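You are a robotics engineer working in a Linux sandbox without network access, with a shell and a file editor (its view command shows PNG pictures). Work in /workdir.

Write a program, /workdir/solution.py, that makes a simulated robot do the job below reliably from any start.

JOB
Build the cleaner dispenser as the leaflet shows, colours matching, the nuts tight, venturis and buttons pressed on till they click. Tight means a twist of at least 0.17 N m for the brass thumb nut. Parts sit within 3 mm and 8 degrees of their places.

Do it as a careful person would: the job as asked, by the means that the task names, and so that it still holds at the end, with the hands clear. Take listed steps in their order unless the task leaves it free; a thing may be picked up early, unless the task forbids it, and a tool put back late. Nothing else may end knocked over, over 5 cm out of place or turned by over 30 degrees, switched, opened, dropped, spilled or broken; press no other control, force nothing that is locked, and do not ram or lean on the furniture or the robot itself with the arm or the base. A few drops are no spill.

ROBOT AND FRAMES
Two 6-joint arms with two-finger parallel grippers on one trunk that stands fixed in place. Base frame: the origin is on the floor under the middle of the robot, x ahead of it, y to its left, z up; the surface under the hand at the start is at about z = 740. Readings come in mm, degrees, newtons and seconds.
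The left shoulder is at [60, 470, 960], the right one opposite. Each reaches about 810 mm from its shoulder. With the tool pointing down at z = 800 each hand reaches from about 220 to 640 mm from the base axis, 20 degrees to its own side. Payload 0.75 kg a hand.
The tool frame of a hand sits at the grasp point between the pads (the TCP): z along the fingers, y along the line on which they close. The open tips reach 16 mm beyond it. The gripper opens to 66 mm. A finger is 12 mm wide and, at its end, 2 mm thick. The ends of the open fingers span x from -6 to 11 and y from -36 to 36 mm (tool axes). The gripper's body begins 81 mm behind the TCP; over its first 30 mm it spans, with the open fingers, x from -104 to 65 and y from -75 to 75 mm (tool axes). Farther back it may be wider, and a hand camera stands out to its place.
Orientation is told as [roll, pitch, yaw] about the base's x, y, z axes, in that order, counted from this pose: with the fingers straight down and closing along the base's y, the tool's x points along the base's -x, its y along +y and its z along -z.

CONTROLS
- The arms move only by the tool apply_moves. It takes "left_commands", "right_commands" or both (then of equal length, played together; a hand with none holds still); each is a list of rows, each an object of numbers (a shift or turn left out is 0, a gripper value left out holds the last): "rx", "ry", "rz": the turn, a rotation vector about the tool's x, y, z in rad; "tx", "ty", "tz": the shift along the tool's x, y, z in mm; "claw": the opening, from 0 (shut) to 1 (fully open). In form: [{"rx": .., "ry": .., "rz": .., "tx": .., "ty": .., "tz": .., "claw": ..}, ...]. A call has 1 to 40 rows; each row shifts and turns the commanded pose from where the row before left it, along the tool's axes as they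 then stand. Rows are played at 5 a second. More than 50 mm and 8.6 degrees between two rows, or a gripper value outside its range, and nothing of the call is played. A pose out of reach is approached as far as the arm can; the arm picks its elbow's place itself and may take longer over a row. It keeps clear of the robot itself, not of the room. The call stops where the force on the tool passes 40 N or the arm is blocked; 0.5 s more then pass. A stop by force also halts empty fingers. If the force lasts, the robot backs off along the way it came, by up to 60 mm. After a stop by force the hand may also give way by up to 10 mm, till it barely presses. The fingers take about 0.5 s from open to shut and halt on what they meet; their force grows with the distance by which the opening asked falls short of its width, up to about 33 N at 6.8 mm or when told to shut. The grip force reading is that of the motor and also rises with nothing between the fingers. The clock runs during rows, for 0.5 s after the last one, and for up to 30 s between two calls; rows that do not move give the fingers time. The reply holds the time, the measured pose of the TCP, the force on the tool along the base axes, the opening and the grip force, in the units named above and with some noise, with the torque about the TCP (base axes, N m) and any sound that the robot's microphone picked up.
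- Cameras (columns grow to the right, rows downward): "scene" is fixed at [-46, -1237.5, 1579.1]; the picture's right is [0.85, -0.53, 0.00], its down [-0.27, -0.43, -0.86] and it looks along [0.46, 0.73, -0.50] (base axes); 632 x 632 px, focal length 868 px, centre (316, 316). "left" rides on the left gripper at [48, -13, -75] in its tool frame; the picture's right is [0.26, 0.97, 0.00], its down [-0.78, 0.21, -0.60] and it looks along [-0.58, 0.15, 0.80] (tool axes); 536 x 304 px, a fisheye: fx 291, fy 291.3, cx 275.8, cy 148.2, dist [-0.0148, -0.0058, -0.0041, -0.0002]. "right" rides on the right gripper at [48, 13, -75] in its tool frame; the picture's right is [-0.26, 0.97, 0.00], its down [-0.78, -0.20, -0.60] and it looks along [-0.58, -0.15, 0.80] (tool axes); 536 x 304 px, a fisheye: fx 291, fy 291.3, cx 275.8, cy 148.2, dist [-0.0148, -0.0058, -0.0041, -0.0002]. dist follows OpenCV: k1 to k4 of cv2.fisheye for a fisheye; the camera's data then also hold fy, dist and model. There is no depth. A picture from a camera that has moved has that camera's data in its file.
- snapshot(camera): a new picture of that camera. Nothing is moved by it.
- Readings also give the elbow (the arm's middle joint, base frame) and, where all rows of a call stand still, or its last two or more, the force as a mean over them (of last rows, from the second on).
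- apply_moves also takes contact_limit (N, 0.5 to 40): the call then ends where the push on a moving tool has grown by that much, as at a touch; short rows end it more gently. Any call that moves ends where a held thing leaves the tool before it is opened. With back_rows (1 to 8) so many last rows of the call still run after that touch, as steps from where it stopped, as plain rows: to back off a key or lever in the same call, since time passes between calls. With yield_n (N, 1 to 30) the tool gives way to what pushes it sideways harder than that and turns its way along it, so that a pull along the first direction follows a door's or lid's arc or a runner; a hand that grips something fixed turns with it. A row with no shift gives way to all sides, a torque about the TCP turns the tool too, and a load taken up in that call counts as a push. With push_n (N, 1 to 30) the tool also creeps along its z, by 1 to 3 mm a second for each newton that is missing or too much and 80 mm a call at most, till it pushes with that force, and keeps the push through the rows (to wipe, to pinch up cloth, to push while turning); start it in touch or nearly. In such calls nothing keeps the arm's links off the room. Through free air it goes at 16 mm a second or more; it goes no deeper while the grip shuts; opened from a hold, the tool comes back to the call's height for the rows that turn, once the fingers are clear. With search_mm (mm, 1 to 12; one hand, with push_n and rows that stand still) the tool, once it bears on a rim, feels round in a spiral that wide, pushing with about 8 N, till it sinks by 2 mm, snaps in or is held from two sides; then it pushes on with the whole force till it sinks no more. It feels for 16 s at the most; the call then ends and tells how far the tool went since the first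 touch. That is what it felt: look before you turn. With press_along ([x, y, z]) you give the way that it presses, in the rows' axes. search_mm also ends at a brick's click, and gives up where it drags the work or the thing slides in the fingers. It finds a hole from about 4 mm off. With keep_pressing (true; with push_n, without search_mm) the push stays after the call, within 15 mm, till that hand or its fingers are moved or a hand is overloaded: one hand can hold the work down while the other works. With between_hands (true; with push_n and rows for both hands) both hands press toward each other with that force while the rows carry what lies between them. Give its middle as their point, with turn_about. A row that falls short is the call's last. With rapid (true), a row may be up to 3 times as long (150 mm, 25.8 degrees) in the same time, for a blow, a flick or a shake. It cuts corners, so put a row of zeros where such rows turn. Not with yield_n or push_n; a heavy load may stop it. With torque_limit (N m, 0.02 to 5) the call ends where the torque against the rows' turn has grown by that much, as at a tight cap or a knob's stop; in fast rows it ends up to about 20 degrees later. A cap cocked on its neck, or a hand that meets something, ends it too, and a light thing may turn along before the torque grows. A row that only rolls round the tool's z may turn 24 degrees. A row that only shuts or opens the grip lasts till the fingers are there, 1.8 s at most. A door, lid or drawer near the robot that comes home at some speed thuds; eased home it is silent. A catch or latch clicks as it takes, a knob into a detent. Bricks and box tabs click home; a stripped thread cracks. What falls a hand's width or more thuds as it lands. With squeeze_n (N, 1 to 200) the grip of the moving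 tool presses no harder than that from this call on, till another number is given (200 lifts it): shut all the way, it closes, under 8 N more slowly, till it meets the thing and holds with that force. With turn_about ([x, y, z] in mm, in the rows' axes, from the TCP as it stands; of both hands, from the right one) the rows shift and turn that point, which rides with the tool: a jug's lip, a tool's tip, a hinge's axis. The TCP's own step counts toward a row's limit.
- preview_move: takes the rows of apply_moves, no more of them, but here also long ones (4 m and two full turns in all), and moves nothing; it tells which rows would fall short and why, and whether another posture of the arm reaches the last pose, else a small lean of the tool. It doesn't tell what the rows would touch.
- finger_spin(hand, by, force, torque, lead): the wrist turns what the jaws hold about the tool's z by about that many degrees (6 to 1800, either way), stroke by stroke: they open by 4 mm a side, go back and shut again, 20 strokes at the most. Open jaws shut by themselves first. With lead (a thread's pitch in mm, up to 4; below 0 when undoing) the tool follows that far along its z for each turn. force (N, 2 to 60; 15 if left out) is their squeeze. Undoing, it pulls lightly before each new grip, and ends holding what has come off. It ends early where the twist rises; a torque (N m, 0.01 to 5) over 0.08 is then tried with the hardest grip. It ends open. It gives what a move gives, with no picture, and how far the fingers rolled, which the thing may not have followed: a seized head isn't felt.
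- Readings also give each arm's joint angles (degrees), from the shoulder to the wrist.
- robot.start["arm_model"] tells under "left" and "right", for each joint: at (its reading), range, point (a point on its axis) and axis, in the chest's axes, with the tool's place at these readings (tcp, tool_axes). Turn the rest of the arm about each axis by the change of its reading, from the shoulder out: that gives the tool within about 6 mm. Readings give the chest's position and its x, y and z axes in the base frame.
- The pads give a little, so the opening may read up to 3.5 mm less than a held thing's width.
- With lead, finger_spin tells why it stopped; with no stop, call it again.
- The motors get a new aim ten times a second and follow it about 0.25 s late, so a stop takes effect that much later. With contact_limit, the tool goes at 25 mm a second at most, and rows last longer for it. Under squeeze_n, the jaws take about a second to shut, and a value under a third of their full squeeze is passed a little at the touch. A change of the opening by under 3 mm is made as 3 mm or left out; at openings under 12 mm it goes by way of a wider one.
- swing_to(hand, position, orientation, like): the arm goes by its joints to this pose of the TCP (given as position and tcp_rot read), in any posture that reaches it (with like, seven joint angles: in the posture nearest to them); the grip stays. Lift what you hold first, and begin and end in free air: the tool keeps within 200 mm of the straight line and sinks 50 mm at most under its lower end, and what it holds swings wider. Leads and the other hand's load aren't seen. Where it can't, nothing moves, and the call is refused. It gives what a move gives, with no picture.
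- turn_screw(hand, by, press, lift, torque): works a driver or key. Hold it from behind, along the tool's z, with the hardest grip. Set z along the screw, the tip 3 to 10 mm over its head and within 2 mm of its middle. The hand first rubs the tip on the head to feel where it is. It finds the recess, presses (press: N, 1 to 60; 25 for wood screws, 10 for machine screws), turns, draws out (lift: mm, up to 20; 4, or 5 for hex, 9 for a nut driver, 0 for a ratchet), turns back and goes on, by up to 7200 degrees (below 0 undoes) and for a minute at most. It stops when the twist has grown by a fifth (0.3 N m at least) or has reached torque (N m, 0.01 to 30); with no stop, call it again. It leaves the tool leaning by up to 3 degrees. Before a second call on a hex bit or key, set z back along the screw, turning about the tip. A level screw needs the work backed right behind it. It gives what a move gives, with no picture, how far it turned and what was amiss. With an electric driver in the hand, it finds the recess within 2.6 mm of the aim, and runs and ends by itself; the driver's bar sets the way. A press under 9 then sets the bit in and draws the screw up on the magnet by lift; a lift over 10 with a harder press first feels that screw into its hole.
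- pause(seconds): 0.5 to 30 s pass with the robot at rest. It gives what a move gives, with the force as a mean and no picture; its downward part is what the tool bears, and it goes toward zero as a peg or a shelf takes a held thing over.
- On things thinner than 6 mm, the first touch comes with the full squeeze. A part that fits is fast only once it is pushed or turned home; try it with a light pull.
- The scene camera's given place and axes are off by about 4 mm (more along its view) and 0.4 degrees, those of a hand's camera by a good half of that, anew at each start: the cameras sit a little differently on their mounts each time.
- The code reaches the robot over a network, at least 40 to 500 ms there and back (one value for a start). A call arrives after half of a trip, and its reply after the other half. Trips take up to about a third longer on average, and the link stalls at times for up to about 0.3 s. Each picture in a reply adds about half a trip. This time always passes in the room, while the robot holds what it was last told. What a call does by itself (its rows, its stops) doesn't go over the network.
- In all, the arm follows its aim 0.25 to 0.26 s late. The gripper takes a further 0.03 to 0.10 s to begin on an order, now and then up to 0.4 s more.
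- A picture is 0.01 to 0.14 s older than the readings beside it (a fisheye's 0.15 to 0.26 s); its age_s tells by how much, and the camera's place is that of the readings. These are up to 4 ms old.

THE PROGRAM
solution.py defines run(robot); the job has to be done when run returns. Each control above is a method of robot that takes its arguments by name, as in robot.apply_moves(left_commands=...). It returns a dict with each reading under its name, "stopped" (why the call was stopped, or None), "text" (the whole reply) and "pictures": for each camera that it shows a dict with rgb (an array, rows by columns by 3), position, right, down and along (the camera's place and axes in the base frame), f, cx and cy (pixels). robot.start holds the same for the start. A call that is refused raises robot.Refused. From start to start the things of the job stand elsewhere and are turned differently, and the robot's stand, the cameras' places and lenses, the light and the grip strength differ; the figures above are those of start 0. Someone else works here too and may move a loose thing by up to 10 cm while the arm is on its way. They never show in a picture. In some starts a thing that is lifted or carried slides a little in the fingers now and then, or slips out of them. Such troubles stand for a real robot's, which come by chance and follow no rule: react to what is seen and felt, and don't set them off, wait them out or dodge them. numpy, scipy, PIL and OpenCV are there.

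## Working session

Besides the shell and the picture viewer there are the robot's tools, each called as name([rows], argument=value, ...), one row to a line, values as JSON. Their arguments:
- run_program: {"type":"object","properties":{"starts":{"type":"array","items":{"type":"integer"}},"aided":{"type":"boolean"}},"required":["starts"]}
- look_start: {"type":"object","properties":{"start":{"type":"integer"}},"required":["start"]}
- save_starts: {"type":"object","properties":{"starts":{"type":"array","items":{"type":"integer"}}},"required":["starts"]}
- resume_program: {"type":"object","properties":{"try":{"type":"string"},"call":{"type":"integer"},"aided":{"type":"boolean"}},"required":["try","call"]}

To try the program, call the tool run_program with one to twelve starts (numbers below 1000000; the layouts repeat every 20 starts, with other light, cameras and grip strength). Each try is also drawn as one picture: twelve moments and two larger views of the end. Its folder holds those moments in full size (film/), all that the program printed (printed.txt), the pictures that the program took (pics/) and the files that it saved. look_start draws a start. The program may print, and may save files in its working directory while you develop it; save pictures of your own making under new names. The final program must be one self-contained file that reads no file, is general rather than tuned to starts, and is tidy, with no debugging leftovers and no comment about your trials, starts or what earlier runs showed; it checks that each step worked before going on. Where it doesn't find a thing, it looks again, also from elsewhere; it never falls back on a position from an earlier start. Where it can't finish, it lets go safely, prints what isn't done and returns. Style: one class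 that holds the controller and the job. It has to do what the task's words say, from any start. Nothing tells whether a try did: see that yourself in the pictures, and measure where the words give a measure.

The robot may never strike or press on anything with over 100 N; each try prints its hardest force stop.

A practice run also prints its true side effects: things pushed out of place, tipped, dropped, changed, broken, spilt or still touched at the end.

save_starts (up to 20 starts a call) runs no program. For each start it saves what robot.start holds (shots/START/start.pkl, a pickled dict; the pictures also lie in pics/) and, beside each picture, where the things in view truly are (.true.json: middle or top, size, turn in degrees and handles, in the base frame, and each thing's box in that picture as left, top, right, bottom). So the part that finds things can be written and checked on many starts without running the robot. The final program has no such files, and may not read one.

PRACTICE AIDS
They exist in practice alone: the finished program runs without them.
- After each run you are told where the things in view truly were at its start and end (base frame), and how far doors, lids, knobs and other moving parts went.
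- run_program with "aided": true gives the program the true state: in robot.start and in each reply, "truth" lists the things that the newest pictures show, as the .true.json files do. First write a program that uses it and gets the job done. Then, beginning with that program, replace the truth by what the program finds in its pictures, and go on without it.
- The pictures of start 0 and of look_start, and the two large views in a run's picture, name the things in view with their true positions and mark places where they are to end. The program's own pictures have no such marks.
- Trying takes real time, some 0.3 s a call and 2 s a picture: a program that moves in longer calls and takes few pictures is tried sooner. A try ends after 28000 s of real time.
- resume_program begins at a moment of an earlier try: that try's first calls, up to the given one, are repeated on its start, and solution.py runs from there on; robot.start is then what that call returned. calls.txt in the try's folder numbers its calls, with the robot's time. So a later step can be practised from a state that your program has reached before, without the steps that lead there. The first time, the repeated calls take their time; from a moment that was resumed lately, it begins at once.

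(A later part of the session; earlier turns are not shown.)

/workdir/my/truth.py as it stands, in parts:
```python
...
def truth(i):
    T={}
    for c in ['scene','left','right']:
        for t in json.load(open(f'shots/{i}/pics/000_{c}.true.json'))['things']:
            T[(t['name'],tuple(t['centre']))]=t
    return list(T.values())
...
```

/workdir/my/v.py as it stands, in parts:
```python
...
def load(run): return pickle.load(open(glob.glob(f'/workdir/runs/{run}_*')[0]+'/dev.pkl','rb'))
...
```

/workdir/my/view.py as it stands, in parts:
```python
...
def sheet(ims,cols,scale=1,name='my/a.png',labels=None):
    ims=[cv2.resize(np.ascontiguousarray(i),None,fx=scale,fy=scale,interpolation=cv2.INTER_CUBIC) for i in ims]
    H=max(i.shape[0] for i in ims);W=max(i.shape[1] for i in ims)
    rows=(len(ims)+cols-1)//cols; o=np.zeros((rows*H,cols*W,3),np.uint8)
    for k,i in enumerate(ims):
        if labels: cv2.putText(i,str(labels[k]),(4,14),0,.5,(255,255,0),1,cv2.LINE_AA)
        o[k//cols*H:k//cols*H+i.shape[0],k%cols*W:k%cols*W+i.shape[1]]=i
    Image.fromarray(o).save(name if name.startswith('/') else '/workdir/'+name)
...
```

```bash
cd /workdir; cat my/lib.py my/v.py my/view.py my/models.py my/ba.py my/truth.py
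```

```text
import numpy as np, pickle, time, cv2
from scipy.spatial.transform import Rotation as Rot
R0=np.diag([-1.,1,-1])
def rpy(a): return Rot.from_euler('xyz',a,degrees=True).as_matrix()@R0
def to_rpy(R): return Rot.from_matrix(R@R0).as_euler('xyz',degrees=True)
def rv(v): return cv2.Rodrigues(np.asarray(v,float))[0]
def lg(R): return Rot.from_matrix(R).as_rotvec()
def T(R,p):
    M=np.eye(4); M[:3,:3]=R; M[:3,3]=p; return M
def inv(M): return T(M[:3,:3].T,-M[:3,:3].T@M[:3,3])
JI=[0,1,3,4,5,6]
class Arm:
    def __init__(s,start,hand):
        m=start['arm_model'][hand]; s.hand=hand
        s.at=np.radians(np.array(m['at'])[JI]); s.rng=np.radians(np.array(m['range'])[JI])
        s.pt=np.array(m['point'])[JI]+[0,0,960]; s.ax=np.array(m['axis'])[JI]; s.ax/=np.linalg.norm(s.ax,axis=1)[:,None]
        s.M=T(Rot.from_matrix(np.array(m['tool_axes']).T).as_matrix(),np.array(m['tcp'])+[0,0,960])
        s.sh=s.pt[1]
    def fk(s,q,jac=False):
        G=np.eye(4); A=[];P=[]
        for i in range(6):
            A.append(G[:3,:3]@s.ax[i]); P.append(G[:3,:3]@s.pt[i]+G[:3,3])
            R=rv(s.ax[i]*(q[i]-s.at[i])); G=G@T(R,s.pt[i]-R@s.pt[i])
        G=G@s.M
        if not jac: return G
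        A=np.array(A);P=np.array(P)
        return G,np.vstack([np.cross(A,G[:3,3]-P).T,A.T]),A,P
    def ik(s,G,q0=None):
        if q0 is None:
            d=G[:3,3]-s.sh; a=np.arctan2(d[1],d[0])*s.ax[0][2]
            q0=np.array([a,.3,1.3,0,1.2,a])
        q=np.array(q0,float)
        for k in range(60):
            F,J,_,_=s.fk(q,True)
            e=np.r_[G[:3,3]-F[:3,3],300*lg(G[:3,:3]@F[:3,:3].T)]
            if np.linalg.norm(e)<1e-3: break
            J=J.copy(); J[3:]*=300
            dq=np.linalg.solve(J.T@J+25*np.eye(6),J.T@e); dq*=min(1,.4/np.abs(dq).max())
            q=np.clip(q+dq,s.rng[:,0],s.rng[:,1])
        return q,np.linalg.norm(e)
    def reach(s,G): return np.linalg.norm(G[:3,3]-200*G[:3,2]-s.sh)
    def pose(s,p,tilt,spin=0,az=None):
        """tool leaning outward by tilt toward az; spin about tool z"""
        if az is None: d=np.array(p)-s.sh; az=np.degrees(np.arctan2(d[1],d[0]))
        return T(rpy([0,-tilt,az])@rv([0,0,np.radians(spin)]),p)
class Dev:
    def __init__(s,robot):
        s.r=robot; s.last=robot.start; s.log=[]; s.pics=[]
        am=robot.start if 'arm_model' in robot.start else None
        if am is None: am=pickle.load(open('/workdir/shots/0/start.pkl','rb'))
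        s.arm={h:Arm(am,h) for h in('left','right')}
        s.cmd={h:s.meas(h) for h in s.arm}
    def meas(s,h): return T(rpy(s.last[h+'_tcp_rot']),s.last[h+'_position'])
    def q(s,h): return np.radians(np.array(s.last[h+'_joint angles'])[JI])
    def rec(s,kind,h,r):
        s.last=r; s.log.append(dict(kind=kind,hand=h,cmd=s.cmd[h].copy(),r={k:v for k,v in r.items() if k!='pictures'})); return r
    def swing(s,h,G):
        q,e=s.arm[h].ik(G); like=list(np.insert(np.degrees(q),2,0))
        r=s.r.swing_to(hand=h,position=[float(x) for x in G[:3,3]],orientation=[float(x) for x in to_rpy(G[:3,:3])],like=[float(x) for x in like]); s.cmd[h]=G.copy(); return s.rec('swing',h,r)
    def rows(s,A,B,step=30,astep=6,n=None):
        w=lg(A[:3,:3].T@B[:3,:3]); d=B[:3,3]-A[:3,3]
        n=n or max(1,int(np.ceil(max(np.linalg.norm(d)/step,np.degrees(np.linalg.norm(w))/astep))))
        rows=[];R=A[:3,:3]
        for k in range(n):
            t=R.T@d/n; rows.append(dict(zip(['rx','ry','rz','tx','ty','tz'],map(float,np.r_[w/n,t])))); R=R@rv(w/n)
        return rows
    def go(s,h,G,step=30,hold=1,claw=None,**kw):
        rows=s.rows(s.cmd[h],G,step)+[dict(tx=0.) for _ in range(hold)]
        if claw is not None: rows[0]['claw']=claw
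        while rows:
            r=s.r.apply_moves(**{h+'_commands':rows[:40]},**kw); rows=rows[40:]
            if r['stopped']: break
        s.cmd[h]=G.copy(); return s.rec('go',h,r)
    def to(s,h,G,n=3,**kw):
        for k in range(n):
            M=s.meas(h); C=s.cmd[h]
            r=s.go(h,T(G[:3,:3]@M[:3,:3].T@C[:3,:3],C[:3,3]+G[:3,3]-M[:3,3]),**kw)
        return r
    def grip(s,h,c,**kw):
        return s.rec('grip',h,s.r.apply_moves(**{h+'_commands':[dict(claw=c),dict(tx=0.),dict(tx=0.)]},**kw))
    def snap(s,c,tag=''):
        r=s.r.snapshot(camera=c); p=dict(r['pictures'][c]); p.update(cam=c,tag=tag,truth=r.get('truth'),state={k:v for k,v in s.last.items() if k not in('pictures','text')},cmd={h:v.copy() for h,v in s.cmd.items()})
        s.pics.append(p); return p
    def save(s): pickle.dump(dict(log=s.log,pics=s.pics,start=s.r.start),open('dev.pkl','wb'))
    def say(s,h,tag=''):
        r=s.last; print(tag,r['time'],h,r[h+'_position'],r[h+'_tcp_rot'],'F',r[h+'_contact_force'],'w',r[h+'_gripper_width'],r[h+'_gripper_force'],r['stopped'])
import os; os.environ['OMP_NUM_THREADS']='1'; os.environ['OPENBLAS_NUM_THREADS']='1'
import glob,pickle,sys
GAMMA=float(os.environ.get('GAMMA',1))
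for _f in ['a_geom','b_parts','c_vision']: exec(compile(open(f'/workdir/src/{_f}.py').read(),f'/workdir/src/{_f}.py','exec'))
from view import sheet
def load(run): return pickle.load(open(glob.glob(f'/workdir/runs/{run}_*')[0]+'/dev.pkl','rb'))
def draw(p,view,r,s=2,crop=None):
    im=cv2.resize(np.ascontiguousarray(p['rgb']),None,fx=s,fy=s,interpolation=cv2.INTER_CUBIC)
    for rr in (r if isinstance(r,list) else [r]):
        if rr is None: continue
        for u,t in zip(rr.edges.pixel,rr.trust):
            c=np.round((u+.5)*s-.5).astype(int); cv2.circle(im,tuple(map(int,c)),1,(0,255,0) if t>.5 else (255,0,255),-1)
    return im
import sys,pickle,numpy as np,cv2
from PIL import Image
def sheet(ims,cols,scale=1,name='my/a.png',labels=None):
    ims=[cv2.resize(np.ascontiguousarray(i),None,fx=scale,fy=scale,interpolation=cv2.INTER_CUBIC) for i in ims]
    H=max(i.shape[0] for i in ims);W=max(i.shape[1] for i in ims)
    rows=(len(ims)+cols-1)//cols; o=np.zeros((rows*H,cols*W,3),np.uint8)
    for k,i in enumerate(ims):
        if labels: cv2.putText(i,str(labels[k]),(4,14),0,.5,(255,255,0),1,cv2.LINE_AA)
        o[k//cols*H:k//cols*H+i.shape[0],k%cols*W:k%cols*W+i.shape[1]]=i
    Image.fromarray(o).save(name if name.startswith('/') else '/workdir/'+name)
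if __name__=='__main__':
    import glob
    D=pickle.load(open(glob.glob(f'/workdir/runs/{sys.argv[1]}_*')[0]+'/dev.pkl','rb'))['pics']
    ix=eval(sys.argv[2]); ix=[i for i in ix if i<len(D)]
    sheet([D[i]['rgb'] for i in ix],int(sys.argv[3]),float(sys.argv[4]),labels=[f"{i} {D[i].get('tag','')}" for i in ix],name=sys.argv[5] if len(sys.argv)>5 else 'my/a.png')
from v import *
CH=dict(th=6.,wall=27.,wy=84.5,vy=47.,pitch=68.,vr=18.7,vh=38.,ring=14.6,bore=12.5,sx=110.,pr=8.8,ph=38.,sr=2.9,sh=63.,pipe=7.9,pz=16.,c1=11.2,c2=-28.7,g1=7.6,g2=6.7,ct=3.,cl=3.3,chh=21.,ly=-69.7,lw=28.7,lh=9.,hw=135.,fy=-83.,br=11.,b0=-151.,b1=-135.8)
def chassis(P):
    p=SimpleNamespace(**P)
    o=[block('steel',(-p.hw,p.hw),(p.fy,87),(3,p.th),False),block('wall',(-p.hw,p.hw),(p.wy,87),(p.th,p.wall),False),
       rod('grey',p.pipe,(p.b1,p.sx),(p.vy,p.pz),0),rod('brass',p.br,(p.b0,p.b1),(p.vy,p.pz),0)]
    for k,c in zip((-1,0,1),('red','blue','green')):
        x=k*p.pitch
        o+=[rod('grey',p.vr,(p.th,p.vh),(x,p.vy)),spot(c,p.vr,p.vh,(x,p.vy)),spot('grey',p.ring,p.vh,(x,p.vy),2),spot('hole',p.bore,p.vh,(x,p.vy),3),
            block(c,(x-p.lw,x+p.lw),(p.ly-p.lh,p.ly+p.lh),(p.th,p.th+.05))]
        for y,g in((p.c1,p.g1),(p.c2,p.g2)):
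            for s in(-1,1): o.append(block('black',(x+s*g,x+s*(g+p.ct)),(y-p.cl,y+p.cl),(p.th,p.chh)))
    for s in(-1,1): o+=[rod('grey',p.pr,(p.th,p.ph),(s*p.sx,p.vy)),rod('stud',p.sr,(p.ph,p.sh),(s*p.sx,p.vy))]
    return make_solid(o)
from models import *
masks=pickle.load(open('/workdir/my/masks.pkl','rb'))
def mkview(p):
    v=make_view(p)
    if p['cam']!='scene': v.hidden=masks[p['cam']]
    return v
PRI=adjoint(shift(0,0,-50))@np.diag([5,5,5,.05,.05,.05])**2@adjoint(shift(0,0,-50)).T
def ba(build,P,obs,free,widths=(4,3,2,1.5,1.2,1,.8,.7),sp=2.,verbose=True):
    """obs: namespaces with view, T (body in cam), up, prior, T0, others"""
    P=dict(P); n=len(free)
    for w in widths:
        S=build(P); dS=[]
        for k in free:
            Q=dict(P); Q[k]+=.01; dS.append(build(Q))
        H=np.eye(n)/sp**2; g=np.zeros(n); back=[]; qs=[]
        for o in obs:
            e=edge_points(o.view,[(S,o.T)]+getattr(o,'others',[]),[0],o.up,3.)
            if len(e.point)<8: back.append(None); continue
            where,lk=edge_candidates(o.view,e,int(max(3,2.5*w)))
            sh=lk*np.exp(-.5*(where/w)**2); tot=sh.sum(1); tr=tot/(tot+.1); m=(sh*where).sum(1)/(tot+1e-9)
            Jp=pixel_jacobian(o.view,e.point); A=np.einsum('ni,nij->nj',e.normal,Jp)
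            X=S.centre[e.piece]+e.spot*S.half[e.piece]
            B=np.stack([(((s.centre[e.piece]+e.spot*s.half[e.piece]-X)/.01@o.T[:3,:3].T)*A[:,:3]).sum(1) for s in dS],1)
            W=tr/max(w,.7)**2/2; Wp=np.linalg.inv(o.prior); tw=pose_twist(o.T@inverse(o.T0))
            Haa=A.T@(A*W[:,None])+Wp; Hab=A.T@(B*W[:,None]); ga=A.T@(W*m)-Wp@tw
            K=np.linalg.solve(Haa,np.c_[Hab,ga]); H+=B.T@(B*W[:,None])-Hab.T@K[:,:-1]; g+=B.T@(W*m)-Hab.T@K[:,-1]; back.append(K)
            o.res=SimpleNamespace(edges=e,trust=tr); qs.append((tr.mean(),np.sqrt((tr*m*m).sum()/tr.sum())))
        d=np.linalg.solve(H,g)
        for k,x in zip(free,d): P[k]+=x
        for o,K in zip(obs,back):
            if K is not None: o.T=twist_pose(K[:,-1]-K[:,:-1]@d)@o.T
    sd=np.sqrt(np.diag(np.linalg.inv(H)))
    if verbose: print(len(obs),'views',np.mean(qs,0).round(2),' '.join(f'{k}={P[k]:.2f}({s:.2f})' for k,s in zip(free,sd)))
    return P
def start_obs(p,S,M,prior=PRI,minq=.4,mins=15):
    v=mkview(p); T0=inverse(v.read)@M; up=UP@v.read[:3,:3]
    r=fit(v,[(S,T0)],[0],up,prior)
    if r is None or r.quality<minq or r.support<mins: return None
    return SimpleNamespace(p=p,view=v,T0=T0,T=twist_pose(r.twist)@T0,up=up,prior=prior,res=r,M=M)
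import json, numpy as np
def truth(i):
    T={}
    for c in ['scene','left','right']:
        for t in json.load(open(f'shots/{i}/pics/000_{c}.true.json'))['things']:
            T[(t['name'],tuple(t['centre']))]=t
    return list(T.values())
if __name__=='__main__':
    import collections
    A=collections.defaultdict(list)
    for i in range(20):
        for t in truth(i):
            A[t['name']].append(t['centre']+[t['yaw']]+t['size']+t['foot_top_z'])
            ex=set(t)-{'name','centre','size','yaw','tilt','foot_top_z','box'}
            if ex: print(t)
    for k,v in A.items():
        v=np.array(v); print(k,len(v),v.min(0),v.max(0))
    print(np.array(A['dispenser chassis'])[:,:4])
    print(np.array(A['venturi'])[:,:4].T)
    print(np.array(A['valve cover'])[:,:4].T)
```

View /workdir/start0/pics/000_scene.png

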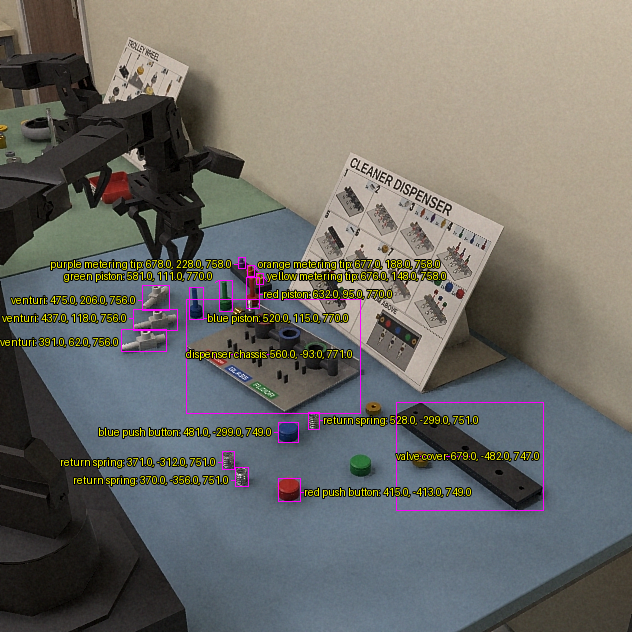

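```bash
cd /workdir; cat solution.py; cat my/t4.py; python3 my/view.py 004 "range(9,21)" 3 1 my/a.png; cat shots/2/pics/000_scene.true.json | head -c 1500
```

```text
import sys; sys.path.insert(0,'/workdir/my')
from lib import *
def run(robot):
    d=Dev(robot); rng=np.random.default_rng(1)
    for h,sg in(('right',-1),('left',1)):
        A=d.arm[h]
        d.swing(h,A.pose([260,sg*380,950],0,az=0))
        d.go(h,A.pose([260,sg*380,900],-10,az=0),hold=2)
        for c in (1,.8,.6,.45,.3,.15,0):
            d.grip(h,c); d.grip(h,c); d.snap(h,'finger')
        for p,tilt in(([260,sg*250,830],0),([350,sg*0,850],5),([600,sg*300,860],15)):
            G=A.pose(p,tilt,az=-sg*10); d.go(h,G)
            for k in range(14):
                C=d.cmd[h].copy(); s=rng.choice([1,3,8,15]); C[:3,3]+=rng.normal(size=3)*s*.6+(G[:3,3]-C[:3,3])*.3*(s>5)
                C[:3,:3]=rv(rng.normal(size=3)*s*.002)@C[:3,:3]
                d.go(h,C,hold=1)
                if k%3==0: d.go(h,C,hold=2); 
        d.go(h,A.pose([260,sg*250,860],0,az=0))
        G=A.pose([260,sg*200,780],0,az=0); d.go(h,G); d.to(h,G,n=1); d.say(h,'above')
        for k in range(14):
            C=d.cmd[h].copy(); C[2,3]-=5; d.go(h,C); d.say(h,'down')
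        for k in range(5):
            C=d.cmd[h].copy(); C[2,3]+=14; d.go(h,C); d.say(h,'up')
        C=d.cmd[h].copy(); C[2,3]-=50; r=d.go(h,C,step=3,contact_limit=4); d.say(h,'touch')
        d.cmd[h]=d.meas(h); d.go(h,d.cmd[h],hold=3); d.say(h,'rest')
        r=d.rec('push',h,robot.apply_moves(**{h+'_commands':[dict(tx=0)]*10},push_n=20)); d.say(h,'push'); print(r['text'][:300])
        d.go(h,d.cmd[h],hold=3); d.say(h,'rest')
        C=d.cmd[h].copy(); C[2,3]+=100; d.go(h,C); d.say(h,'up')
    d.save()
from v import *
import lib
from scipy.optimize import least_squares
np.set_printoptions(precision=2,suppress=True,linewidth=200)
D=load('007'); P,O=pickle.load(open('my/ch1.0.pkl','rb'))
A={h:lib.Arm(D['start'],h) for h in('left','right')}
def grav(a,q):
    F,J,ax,pt=a.fk(q,True)
    # point masses: upper arm, forearm, hand
    pts=[(1,0.8,(pt[1]+2*pt[2])/3),(2,0.74,(pt[2]+pt[4])/2),(5,0.95,pt[5]+F[:3,:3]@[-8,0,-25])]
    t=np.zeros(6)
    for k,m,c in pts:
        for j in range(k+1): t[j]+=ax[j]@np.cross(c-pt[j],[0,0,-9.81*m])/1000
    return t
for h in A:
    a=A[h]; R=[]; qp=None
    s=D['start']; mount=inverse(pose(tool_axes(s[h+'_tcp_rot']),s[h+'_position']))@make_view(s['pictures'][h]).read; print(mount[:3,3])
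    for p,T in O:
        if p['cam']!=h or p['tag']!='cal': continue
        st=p['state']; q=np.radians(np.array(st[h+'_joint angles'])[lib.JI])
        G=make_view(p).read@inverse(mount); qr,_=a.ik(G,q)
        J=a.fk(qr,True)[1]; tau=J.T@np.r_[np.array(st[h+'_contact_force'])/1000,st[h+'_torque']]
        if qp is not None: R.append((qr,T,np.tanh((q-qp)/.01),grav(a,qr),tau))
        qp=q
    def res(x,use,pr=True):
        o=[]
        for q,T,dr,g,tau in R:
            qt=q+np.radians(x[:6]+use[0]*x[15:21]*g+use[1]*x[21:27]*dr+use[2]*x[27:33]*tau)
            C=a.fk(qt)@mount@twist_pose(np.r_[x[6:9],np.radians(x[9:12])])
            M=standing(497+x[12],-21+x[13],-83+x[14])@shift(8,-2,0)
            e=pose_twist(shift(0,60,-20)@inverse(M)@C@T@shift(0,-60,20)); o.append(np.r_[e[:3],np.degrees(e[3:])])
        o=np.array(o)
        return np.r_[(o/[.3,.3,.3,.1,.1,.1]).ravel(),x/np.r_[[3]*6,[1.5]*3,[.3]*3,.5,.5,.5,[.5]*18]] if pr else o
    for use in([0,0,0],[1,0,0],[1,1,0],[1,0,1]):
        x=least_squares(res,np.zeros(33),args=(use,)).x
        print(h,use,'rms',res(x,use,False).std(0),'\n  off',x[:6],'mount',x[6:12],'ch',x[12:15],'g',x[15:21],'dir',x[21:27],'tau',x[27:])
    print(np.array([r[3] for r in R]).mean(0),np.array([r[3] for r in R]).std(0))
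{"time_s": 0.0, "things": [{"name": "dispenser chassis", "centre": [536.0, -5.0, 771.0], "size": [286.0, 170.0, 63.0], "yaw": -82.0, "tilt": 0, "foot_top_z": [740.0, 803.0], "box": [200, 274, 365, 390]}, {"name": "red piston", "centre": [642.0, 192.0, 770.0], "size": [24.0, 24.0, 60.0], "yaw": 104.0, "tilt": 0, "foot_top_z": [740.0, 800.0], "box": [169, 266, 185, 285]}, {"name": "yellow metering tip", "centre": [713.0, 230.0, 758.0], "size": [15.0, 15.0, 31.0], "yaw": 102.0, "tilt": 0, "foot_top_z": [743.0, 774.0], "box": [154, 235, 163, 244]}, {"name": "return spring", "centre": [527.0, -314.0, 751.0], "size": [17.0, 16.0, 22.0], "yaw": 80.0, "tilt": 0, "foot_top_z": [740.0, 761.0], "box": [452, 333, 463, 344]}, {"name": "blue piston", "centre": [537.0, 278.0, 770.0], "size": [24.0, 24.0, 60.0], "yaw": 98.0, "tilt": 0, "foot_top_z": [740.0, 800.0], "box": [116, 323, 134, 341]}, {"name": "purple metering tip", "centre": [697.0, 308.0, 758.0], "size": [15.0, 15.0, 31.0], "yaw": 102.0, "tilt": 0, "foot_top_z": [743.0, 774.0], "box": [111, 243, 120, 253]}, {"name": "return spring", "centre": [539.0, -192.0, 751.0], "size": [17.0, 16.0, 22.0], "yaw": 102.0, "tilt": 0, "foot_top_z": [740.0, 761.0], "box": [384, 326, 394, 338]}, {"name": "green piston", "centre": [536.0, 180.0, 770.0], "size": [24.0, 24.0, 60.0], "yaw": 72.0, "tilt": 0, "foot_top_z": [740.0, 800.0], "box": [173, 323, 189, 341]}, {"name": "orange metering tip", "centre": [705.0, 269.0, 758.0], "size": [15.0, 15.0, 3
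```

View /workdir/my/a.png

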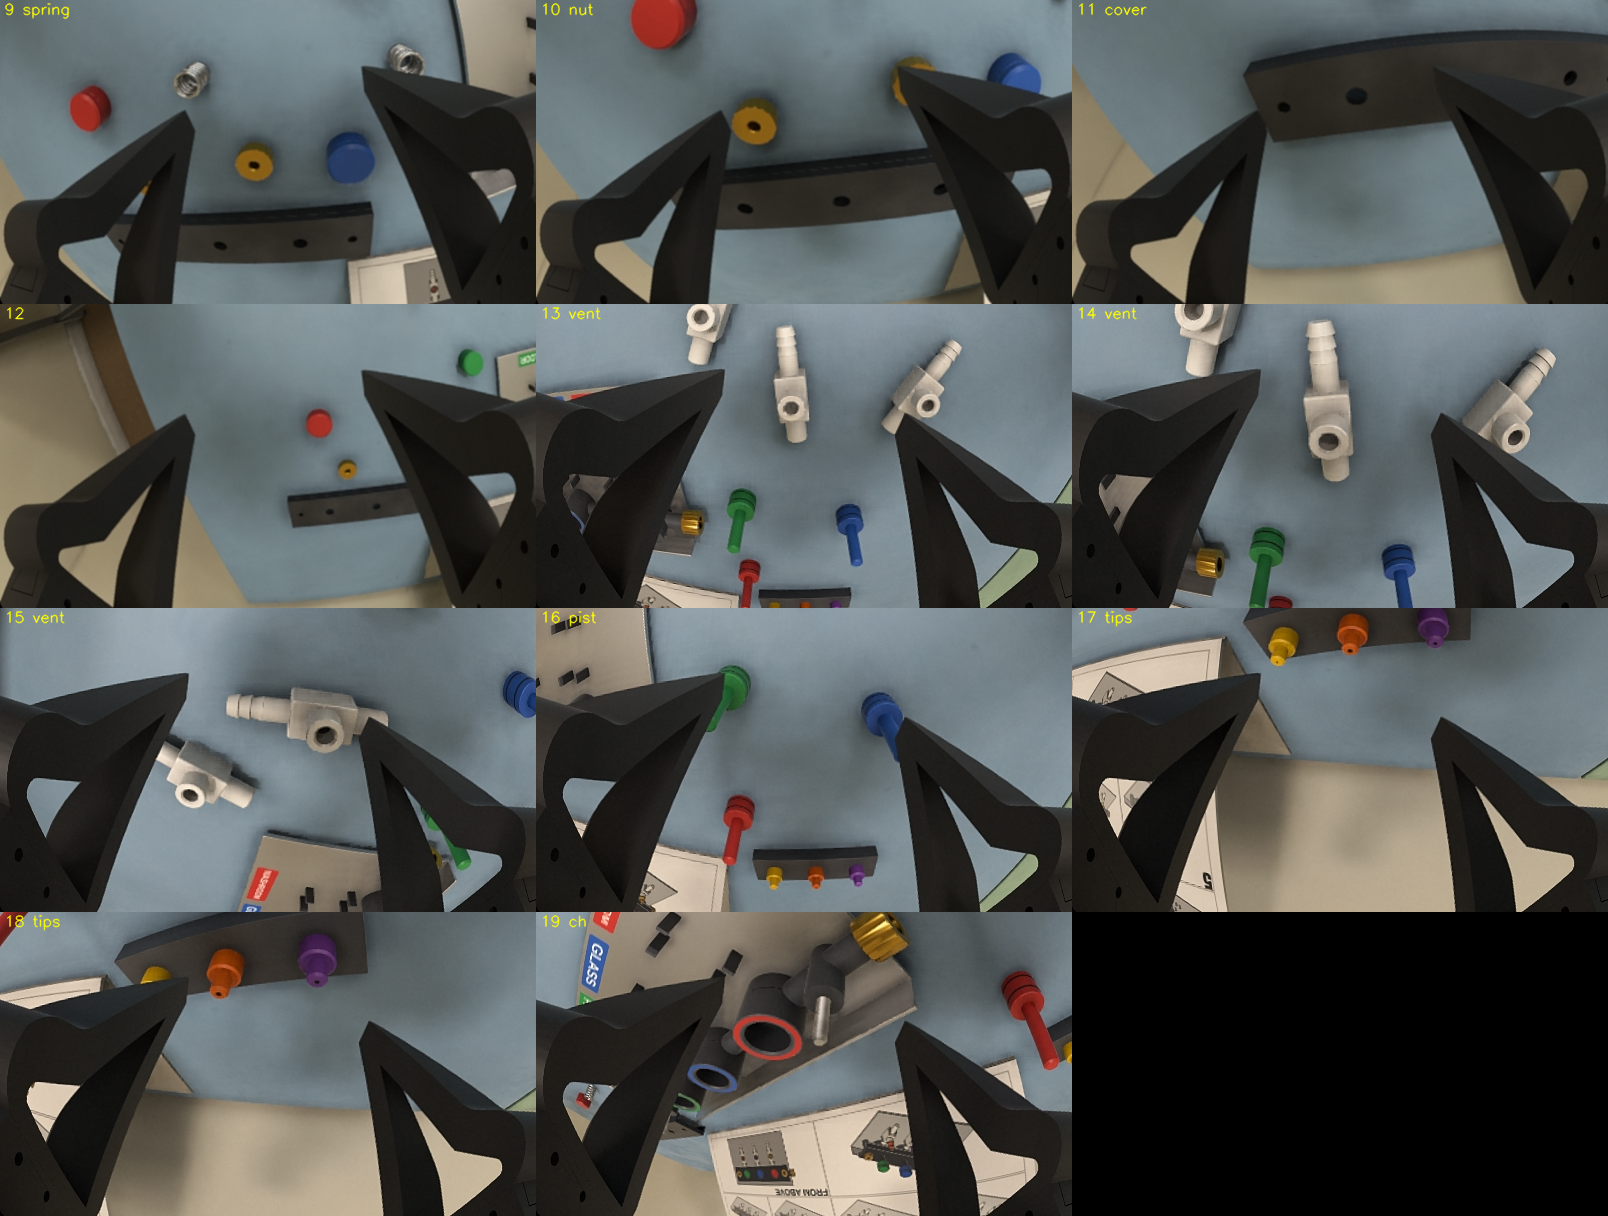

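```bash
cd /workdir; cat > my/t10.py <<'E'
from v import *
D=load('004')['pics']
def crop(i,x,y,w=100,s=4): 
    im=D[i]['rgb']; x0=max(0,min(536-w,x-w//2)); y0=max(0,min(304-w,y-w//2)); return cv2.resize(im[y0:y0+w,x0:x0+w],(400,400),interpolation=cv2.INTER_CUBIC)
sheet([crop(14,255,95,180),crop(15,305,110,180),crop(14,195,260,100),crop(19,485,110,120),crop(18,225,60,70),crop(10,218,120,70),crop(9,190,80,60),crop(9,350,158,70)],4)
E
python3 my/t10.py
```

```text
(no output)
```

View /workdir/my/a.png

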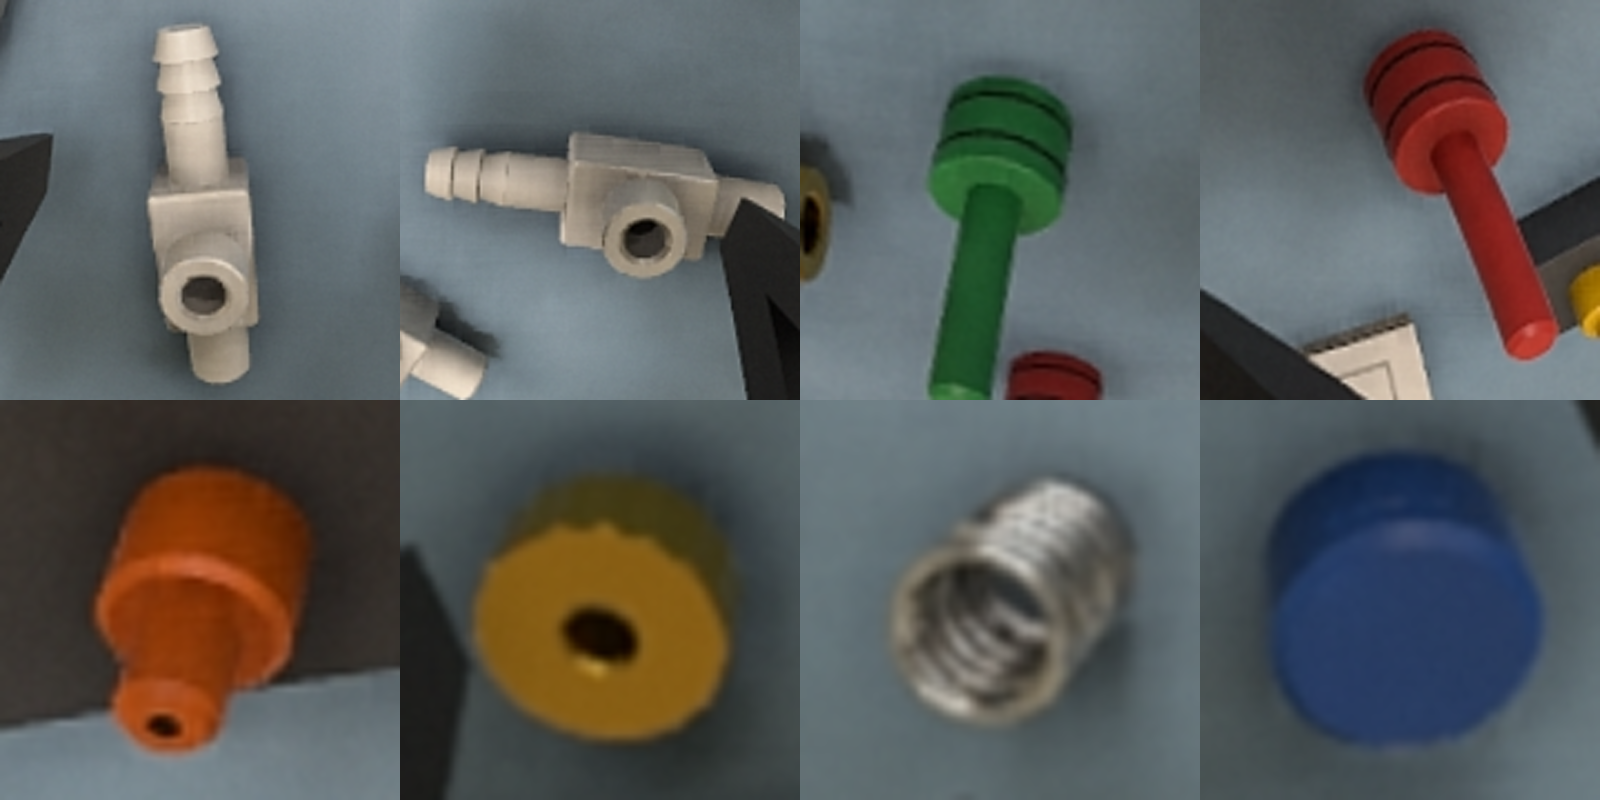

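```bash
cd /workdir; head -12 runs/007_start2/calls.txt; ls runs/007_start2; cat > my/t11.py <<'E'
from v import *
from truth import truth
import lib
np.set_printoptions(precision=1,suppress=True,linewidth=200)
s=pickle.load(open('shots/0/start.pkl','rb'))
print(s['arm_model']['left']); print({k:v for k,v in s['pictures']['left'].items() if k!='rgb'}); print(s.keys())
for i in range(20):
    T=truth(i); c=[t for t in T if 'chassis' in t['name']][0]
    D=lambda t,sg: np.hypot(t['centre'][0]-60,t['centre'][1]-sg*470)
    f=lambda n,sg:[round(D(t,sg)) for t in T if n in t['name']]
    blk=[(t['name'][:7],*map(int,t['centre'][:2])) for t in T if t is not c and -85-135-30<t['centre'][1]<-85+151+45 and t['centre'][0]<c['centre'][0]]
    print(i,c['centre'][:2],c['yaw'],'tip',f('tip',1),'pis',f('piston',1),'cov',f('cover',-1),blk)
E
python3 my/t11.py
```

```text
1 1.0 s swing_to
2 3.5 s apply_moves
3 4.6 s apply_moves
4 5.8 s apply_moves
5 7.0 s apply_moves
6 8.1 s apply_moves
7 8.2 s snapshot
8 9.3 s apply_moves
9 10.3 s apply_moves
10 10.5 s snapshot
11 12.0 s apply_moves
12 12.1 s snapshot
calls.txt
dev.pkl
film
film.png
pics
printed.txt
solution.py
{'at': [52.91, 22.13, 0.0, 63.59, -0.01, 95.66, 52.75], 'range': [[-175.0, 175.0], [-104.0, 70.0], [0.0, 0.0], [2.0, 178.0], [-175.0, 175.0], [-105.0, 126.0], [-175.0, 175.0]], 'point': [[60.0, 470.0, -48.1], [60.0, 470.0, 0.0], [60.0, 470.0, 0.0], [161.4, 335.8, 255.5], [281.7, 176.7, 270.4], [341.8, 97.2, 277.8], [340.3, 99.2, 173.1]], 'axis': [[0.0, 0.0, -1.0], [0.7977, 0.603, 0.0], [0.0, 0.0, 0.0], [0.7977, 0.603, 0.0], [-0.6014, 0.7955, -0.0746], [0.7977, 0.603, 0.0001], [0.0145, -0.0194, 0.9997]], 'slides': [False, False, False, False, False, False, False], 'tcp': [339.0, 101.1, 78.2], 'tool_axes': [[-0.9999, 0.0019, 0.0137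], [0.0022, 0.9998, 0.0193], [-0.0137, 0.0194, -0.9997]]}
{'position': array([ 292.6,   87.8, 1113. ]), 'right': array([-0.3,  1. ,  0. ]), 'down': array([0.8, 0.2, 0.6]), 'along': array([ 0.6,  0.2, -0.8]), 'f': 291.0, 'cx': 275.8, 'cy': 148.2, 'fy': 291.3, 'dist': array([-0., -0., -0., -0.]), 'model': 'fisheye', 'age_s': 0.19}
dict_keys(['stopped', 'text', 'time', 'left_position', 'left_tcp_rot', 'left_contact_force', 'left_torque', 'left_gripper_width', 'left_gripper_force', 'left_joint angles', 'left_elbow', 'right_position', 'right_tcp_rot', 'right_contact_force', 'right_torque', 'right_gripper_width', 'right_gripper_force', 'right_joint angles', 'right_elbow', 'chest position', 'chest axes', 'pictures', 'arm_model'])
0 [560.0, -93.0] -79.0 tip [695, 664, 678] pis [684, 581, 633] cov [619] [('venturi', 391, 62)]
1 [553.0, 7.0] -82.0 tip [656, 643, 649] pis [559, 580, 537] cov [624] [('return ', 362, -127), ('return ', 407, -221), ('blue pu', 410, -171)]
2 [536.0, -5.0] -82.0 tip [696, 657, 676] pis [645, 514, 557] cov [619] []
3 [559.0, -23.0] -70.0 tip [641, 626, 632] pis [653, 535, 607] cov [631] [('return ', 328, -165)]
4 [520.0, -13.0] -81.0 tip [680, 647, 662] pis [548, 564, 613] cov [641] [('return ', 463, -244), ('return ', 376, -225)]
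5 [563.0, -31.0] -76.0 tip [660, 648, 653] pis [578, 570, 585] cov [638] [('return ', 390, -191), ('return ', 457, -234), ('blue pu', 402, -144)]
6 [544.0, -44.0] -85.0 tip [667, 645, 655] pis [546, 567, 683] cov [618] [('return ', 430, -248), ('return ', 379, -248)]
7 [562.0, -93.0] -98.0 tip [700, 655, 677] pis [625, 469, 701] cov [608] [('venturi', 488, 94), ('venturi', 379, 74)]
8 [563.0, -21.0] -105.0 tip [662, 687, 674] pis [520, 427, 601] cov [609] [('return ', 403, -150), ('return ', 472, -247), ('blue pu', 537, -219)]
9 [568.0, -96.0] -73.0 tip [666, 638, 651] pis [585, 560, 627] cov [643] [('venturi', 382, 6), ('venturi', 378, 72)]
10 [534.0, -23.0] -89.0 tip [638, 626, 631] pis [709, 490, 695] cov [620] [('return ', 405, -120), ('return ', 350, -172), ('blue pu', 511, -243)]
11 [551.0, -1.0] -111.0 tip [645, 638, 641] pis [593, 477, 588] cov [611] [('return ', 361, -182)]
12 [510.0, -9.0] -108.0 tip [641, 614, 627] pis [511, 553, 714] cov [610] [('return ', 467, -221), ('return ', 427, -233)]
13 [546.0, -12.0] -104.0 tip [682, 629, 655] pis [527, 488, 591] cov [623] [('return ', 478, -221), ('venturi', 361, 86), ('blue pu', 539, -227)]
14 [545.0, -18.0] -75.0 tip [619, 631, 624] pis [641, 514, 683] cov [619] [('return ', 409, -219), ('blue pu', 536, -224)]
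15 [553.0, -18.0] -98.0 tip [671, 660, 665] pis [536, 466, 610] cov [613] [('return ', 418, -190), ('venturi', 359, 85), ('red pus', 404, -246), ('blue pu', 528, -237)]
16 [506.0, -6.0] -108.0 tip [686, 652, 668] pis [575, 561, 589] cov [648] [('blue pu', 416, -223)]
17 [507.0, -54.0] -105.0 tip [650, 617, 632] pis [503, 442, 711] cov [659] []
18 [527.0, -26.0] -103.0 tip [651, 655, 652] pis [547, 582, 543] cov [624] [('return ', 390, -217), ('blue pu', 524, -228)]
19 [546.0, -32.0] -87.0 tip [661, 634, 647] pis [552, 569, 587] cov [624] [('return ', 391, -168)]
```

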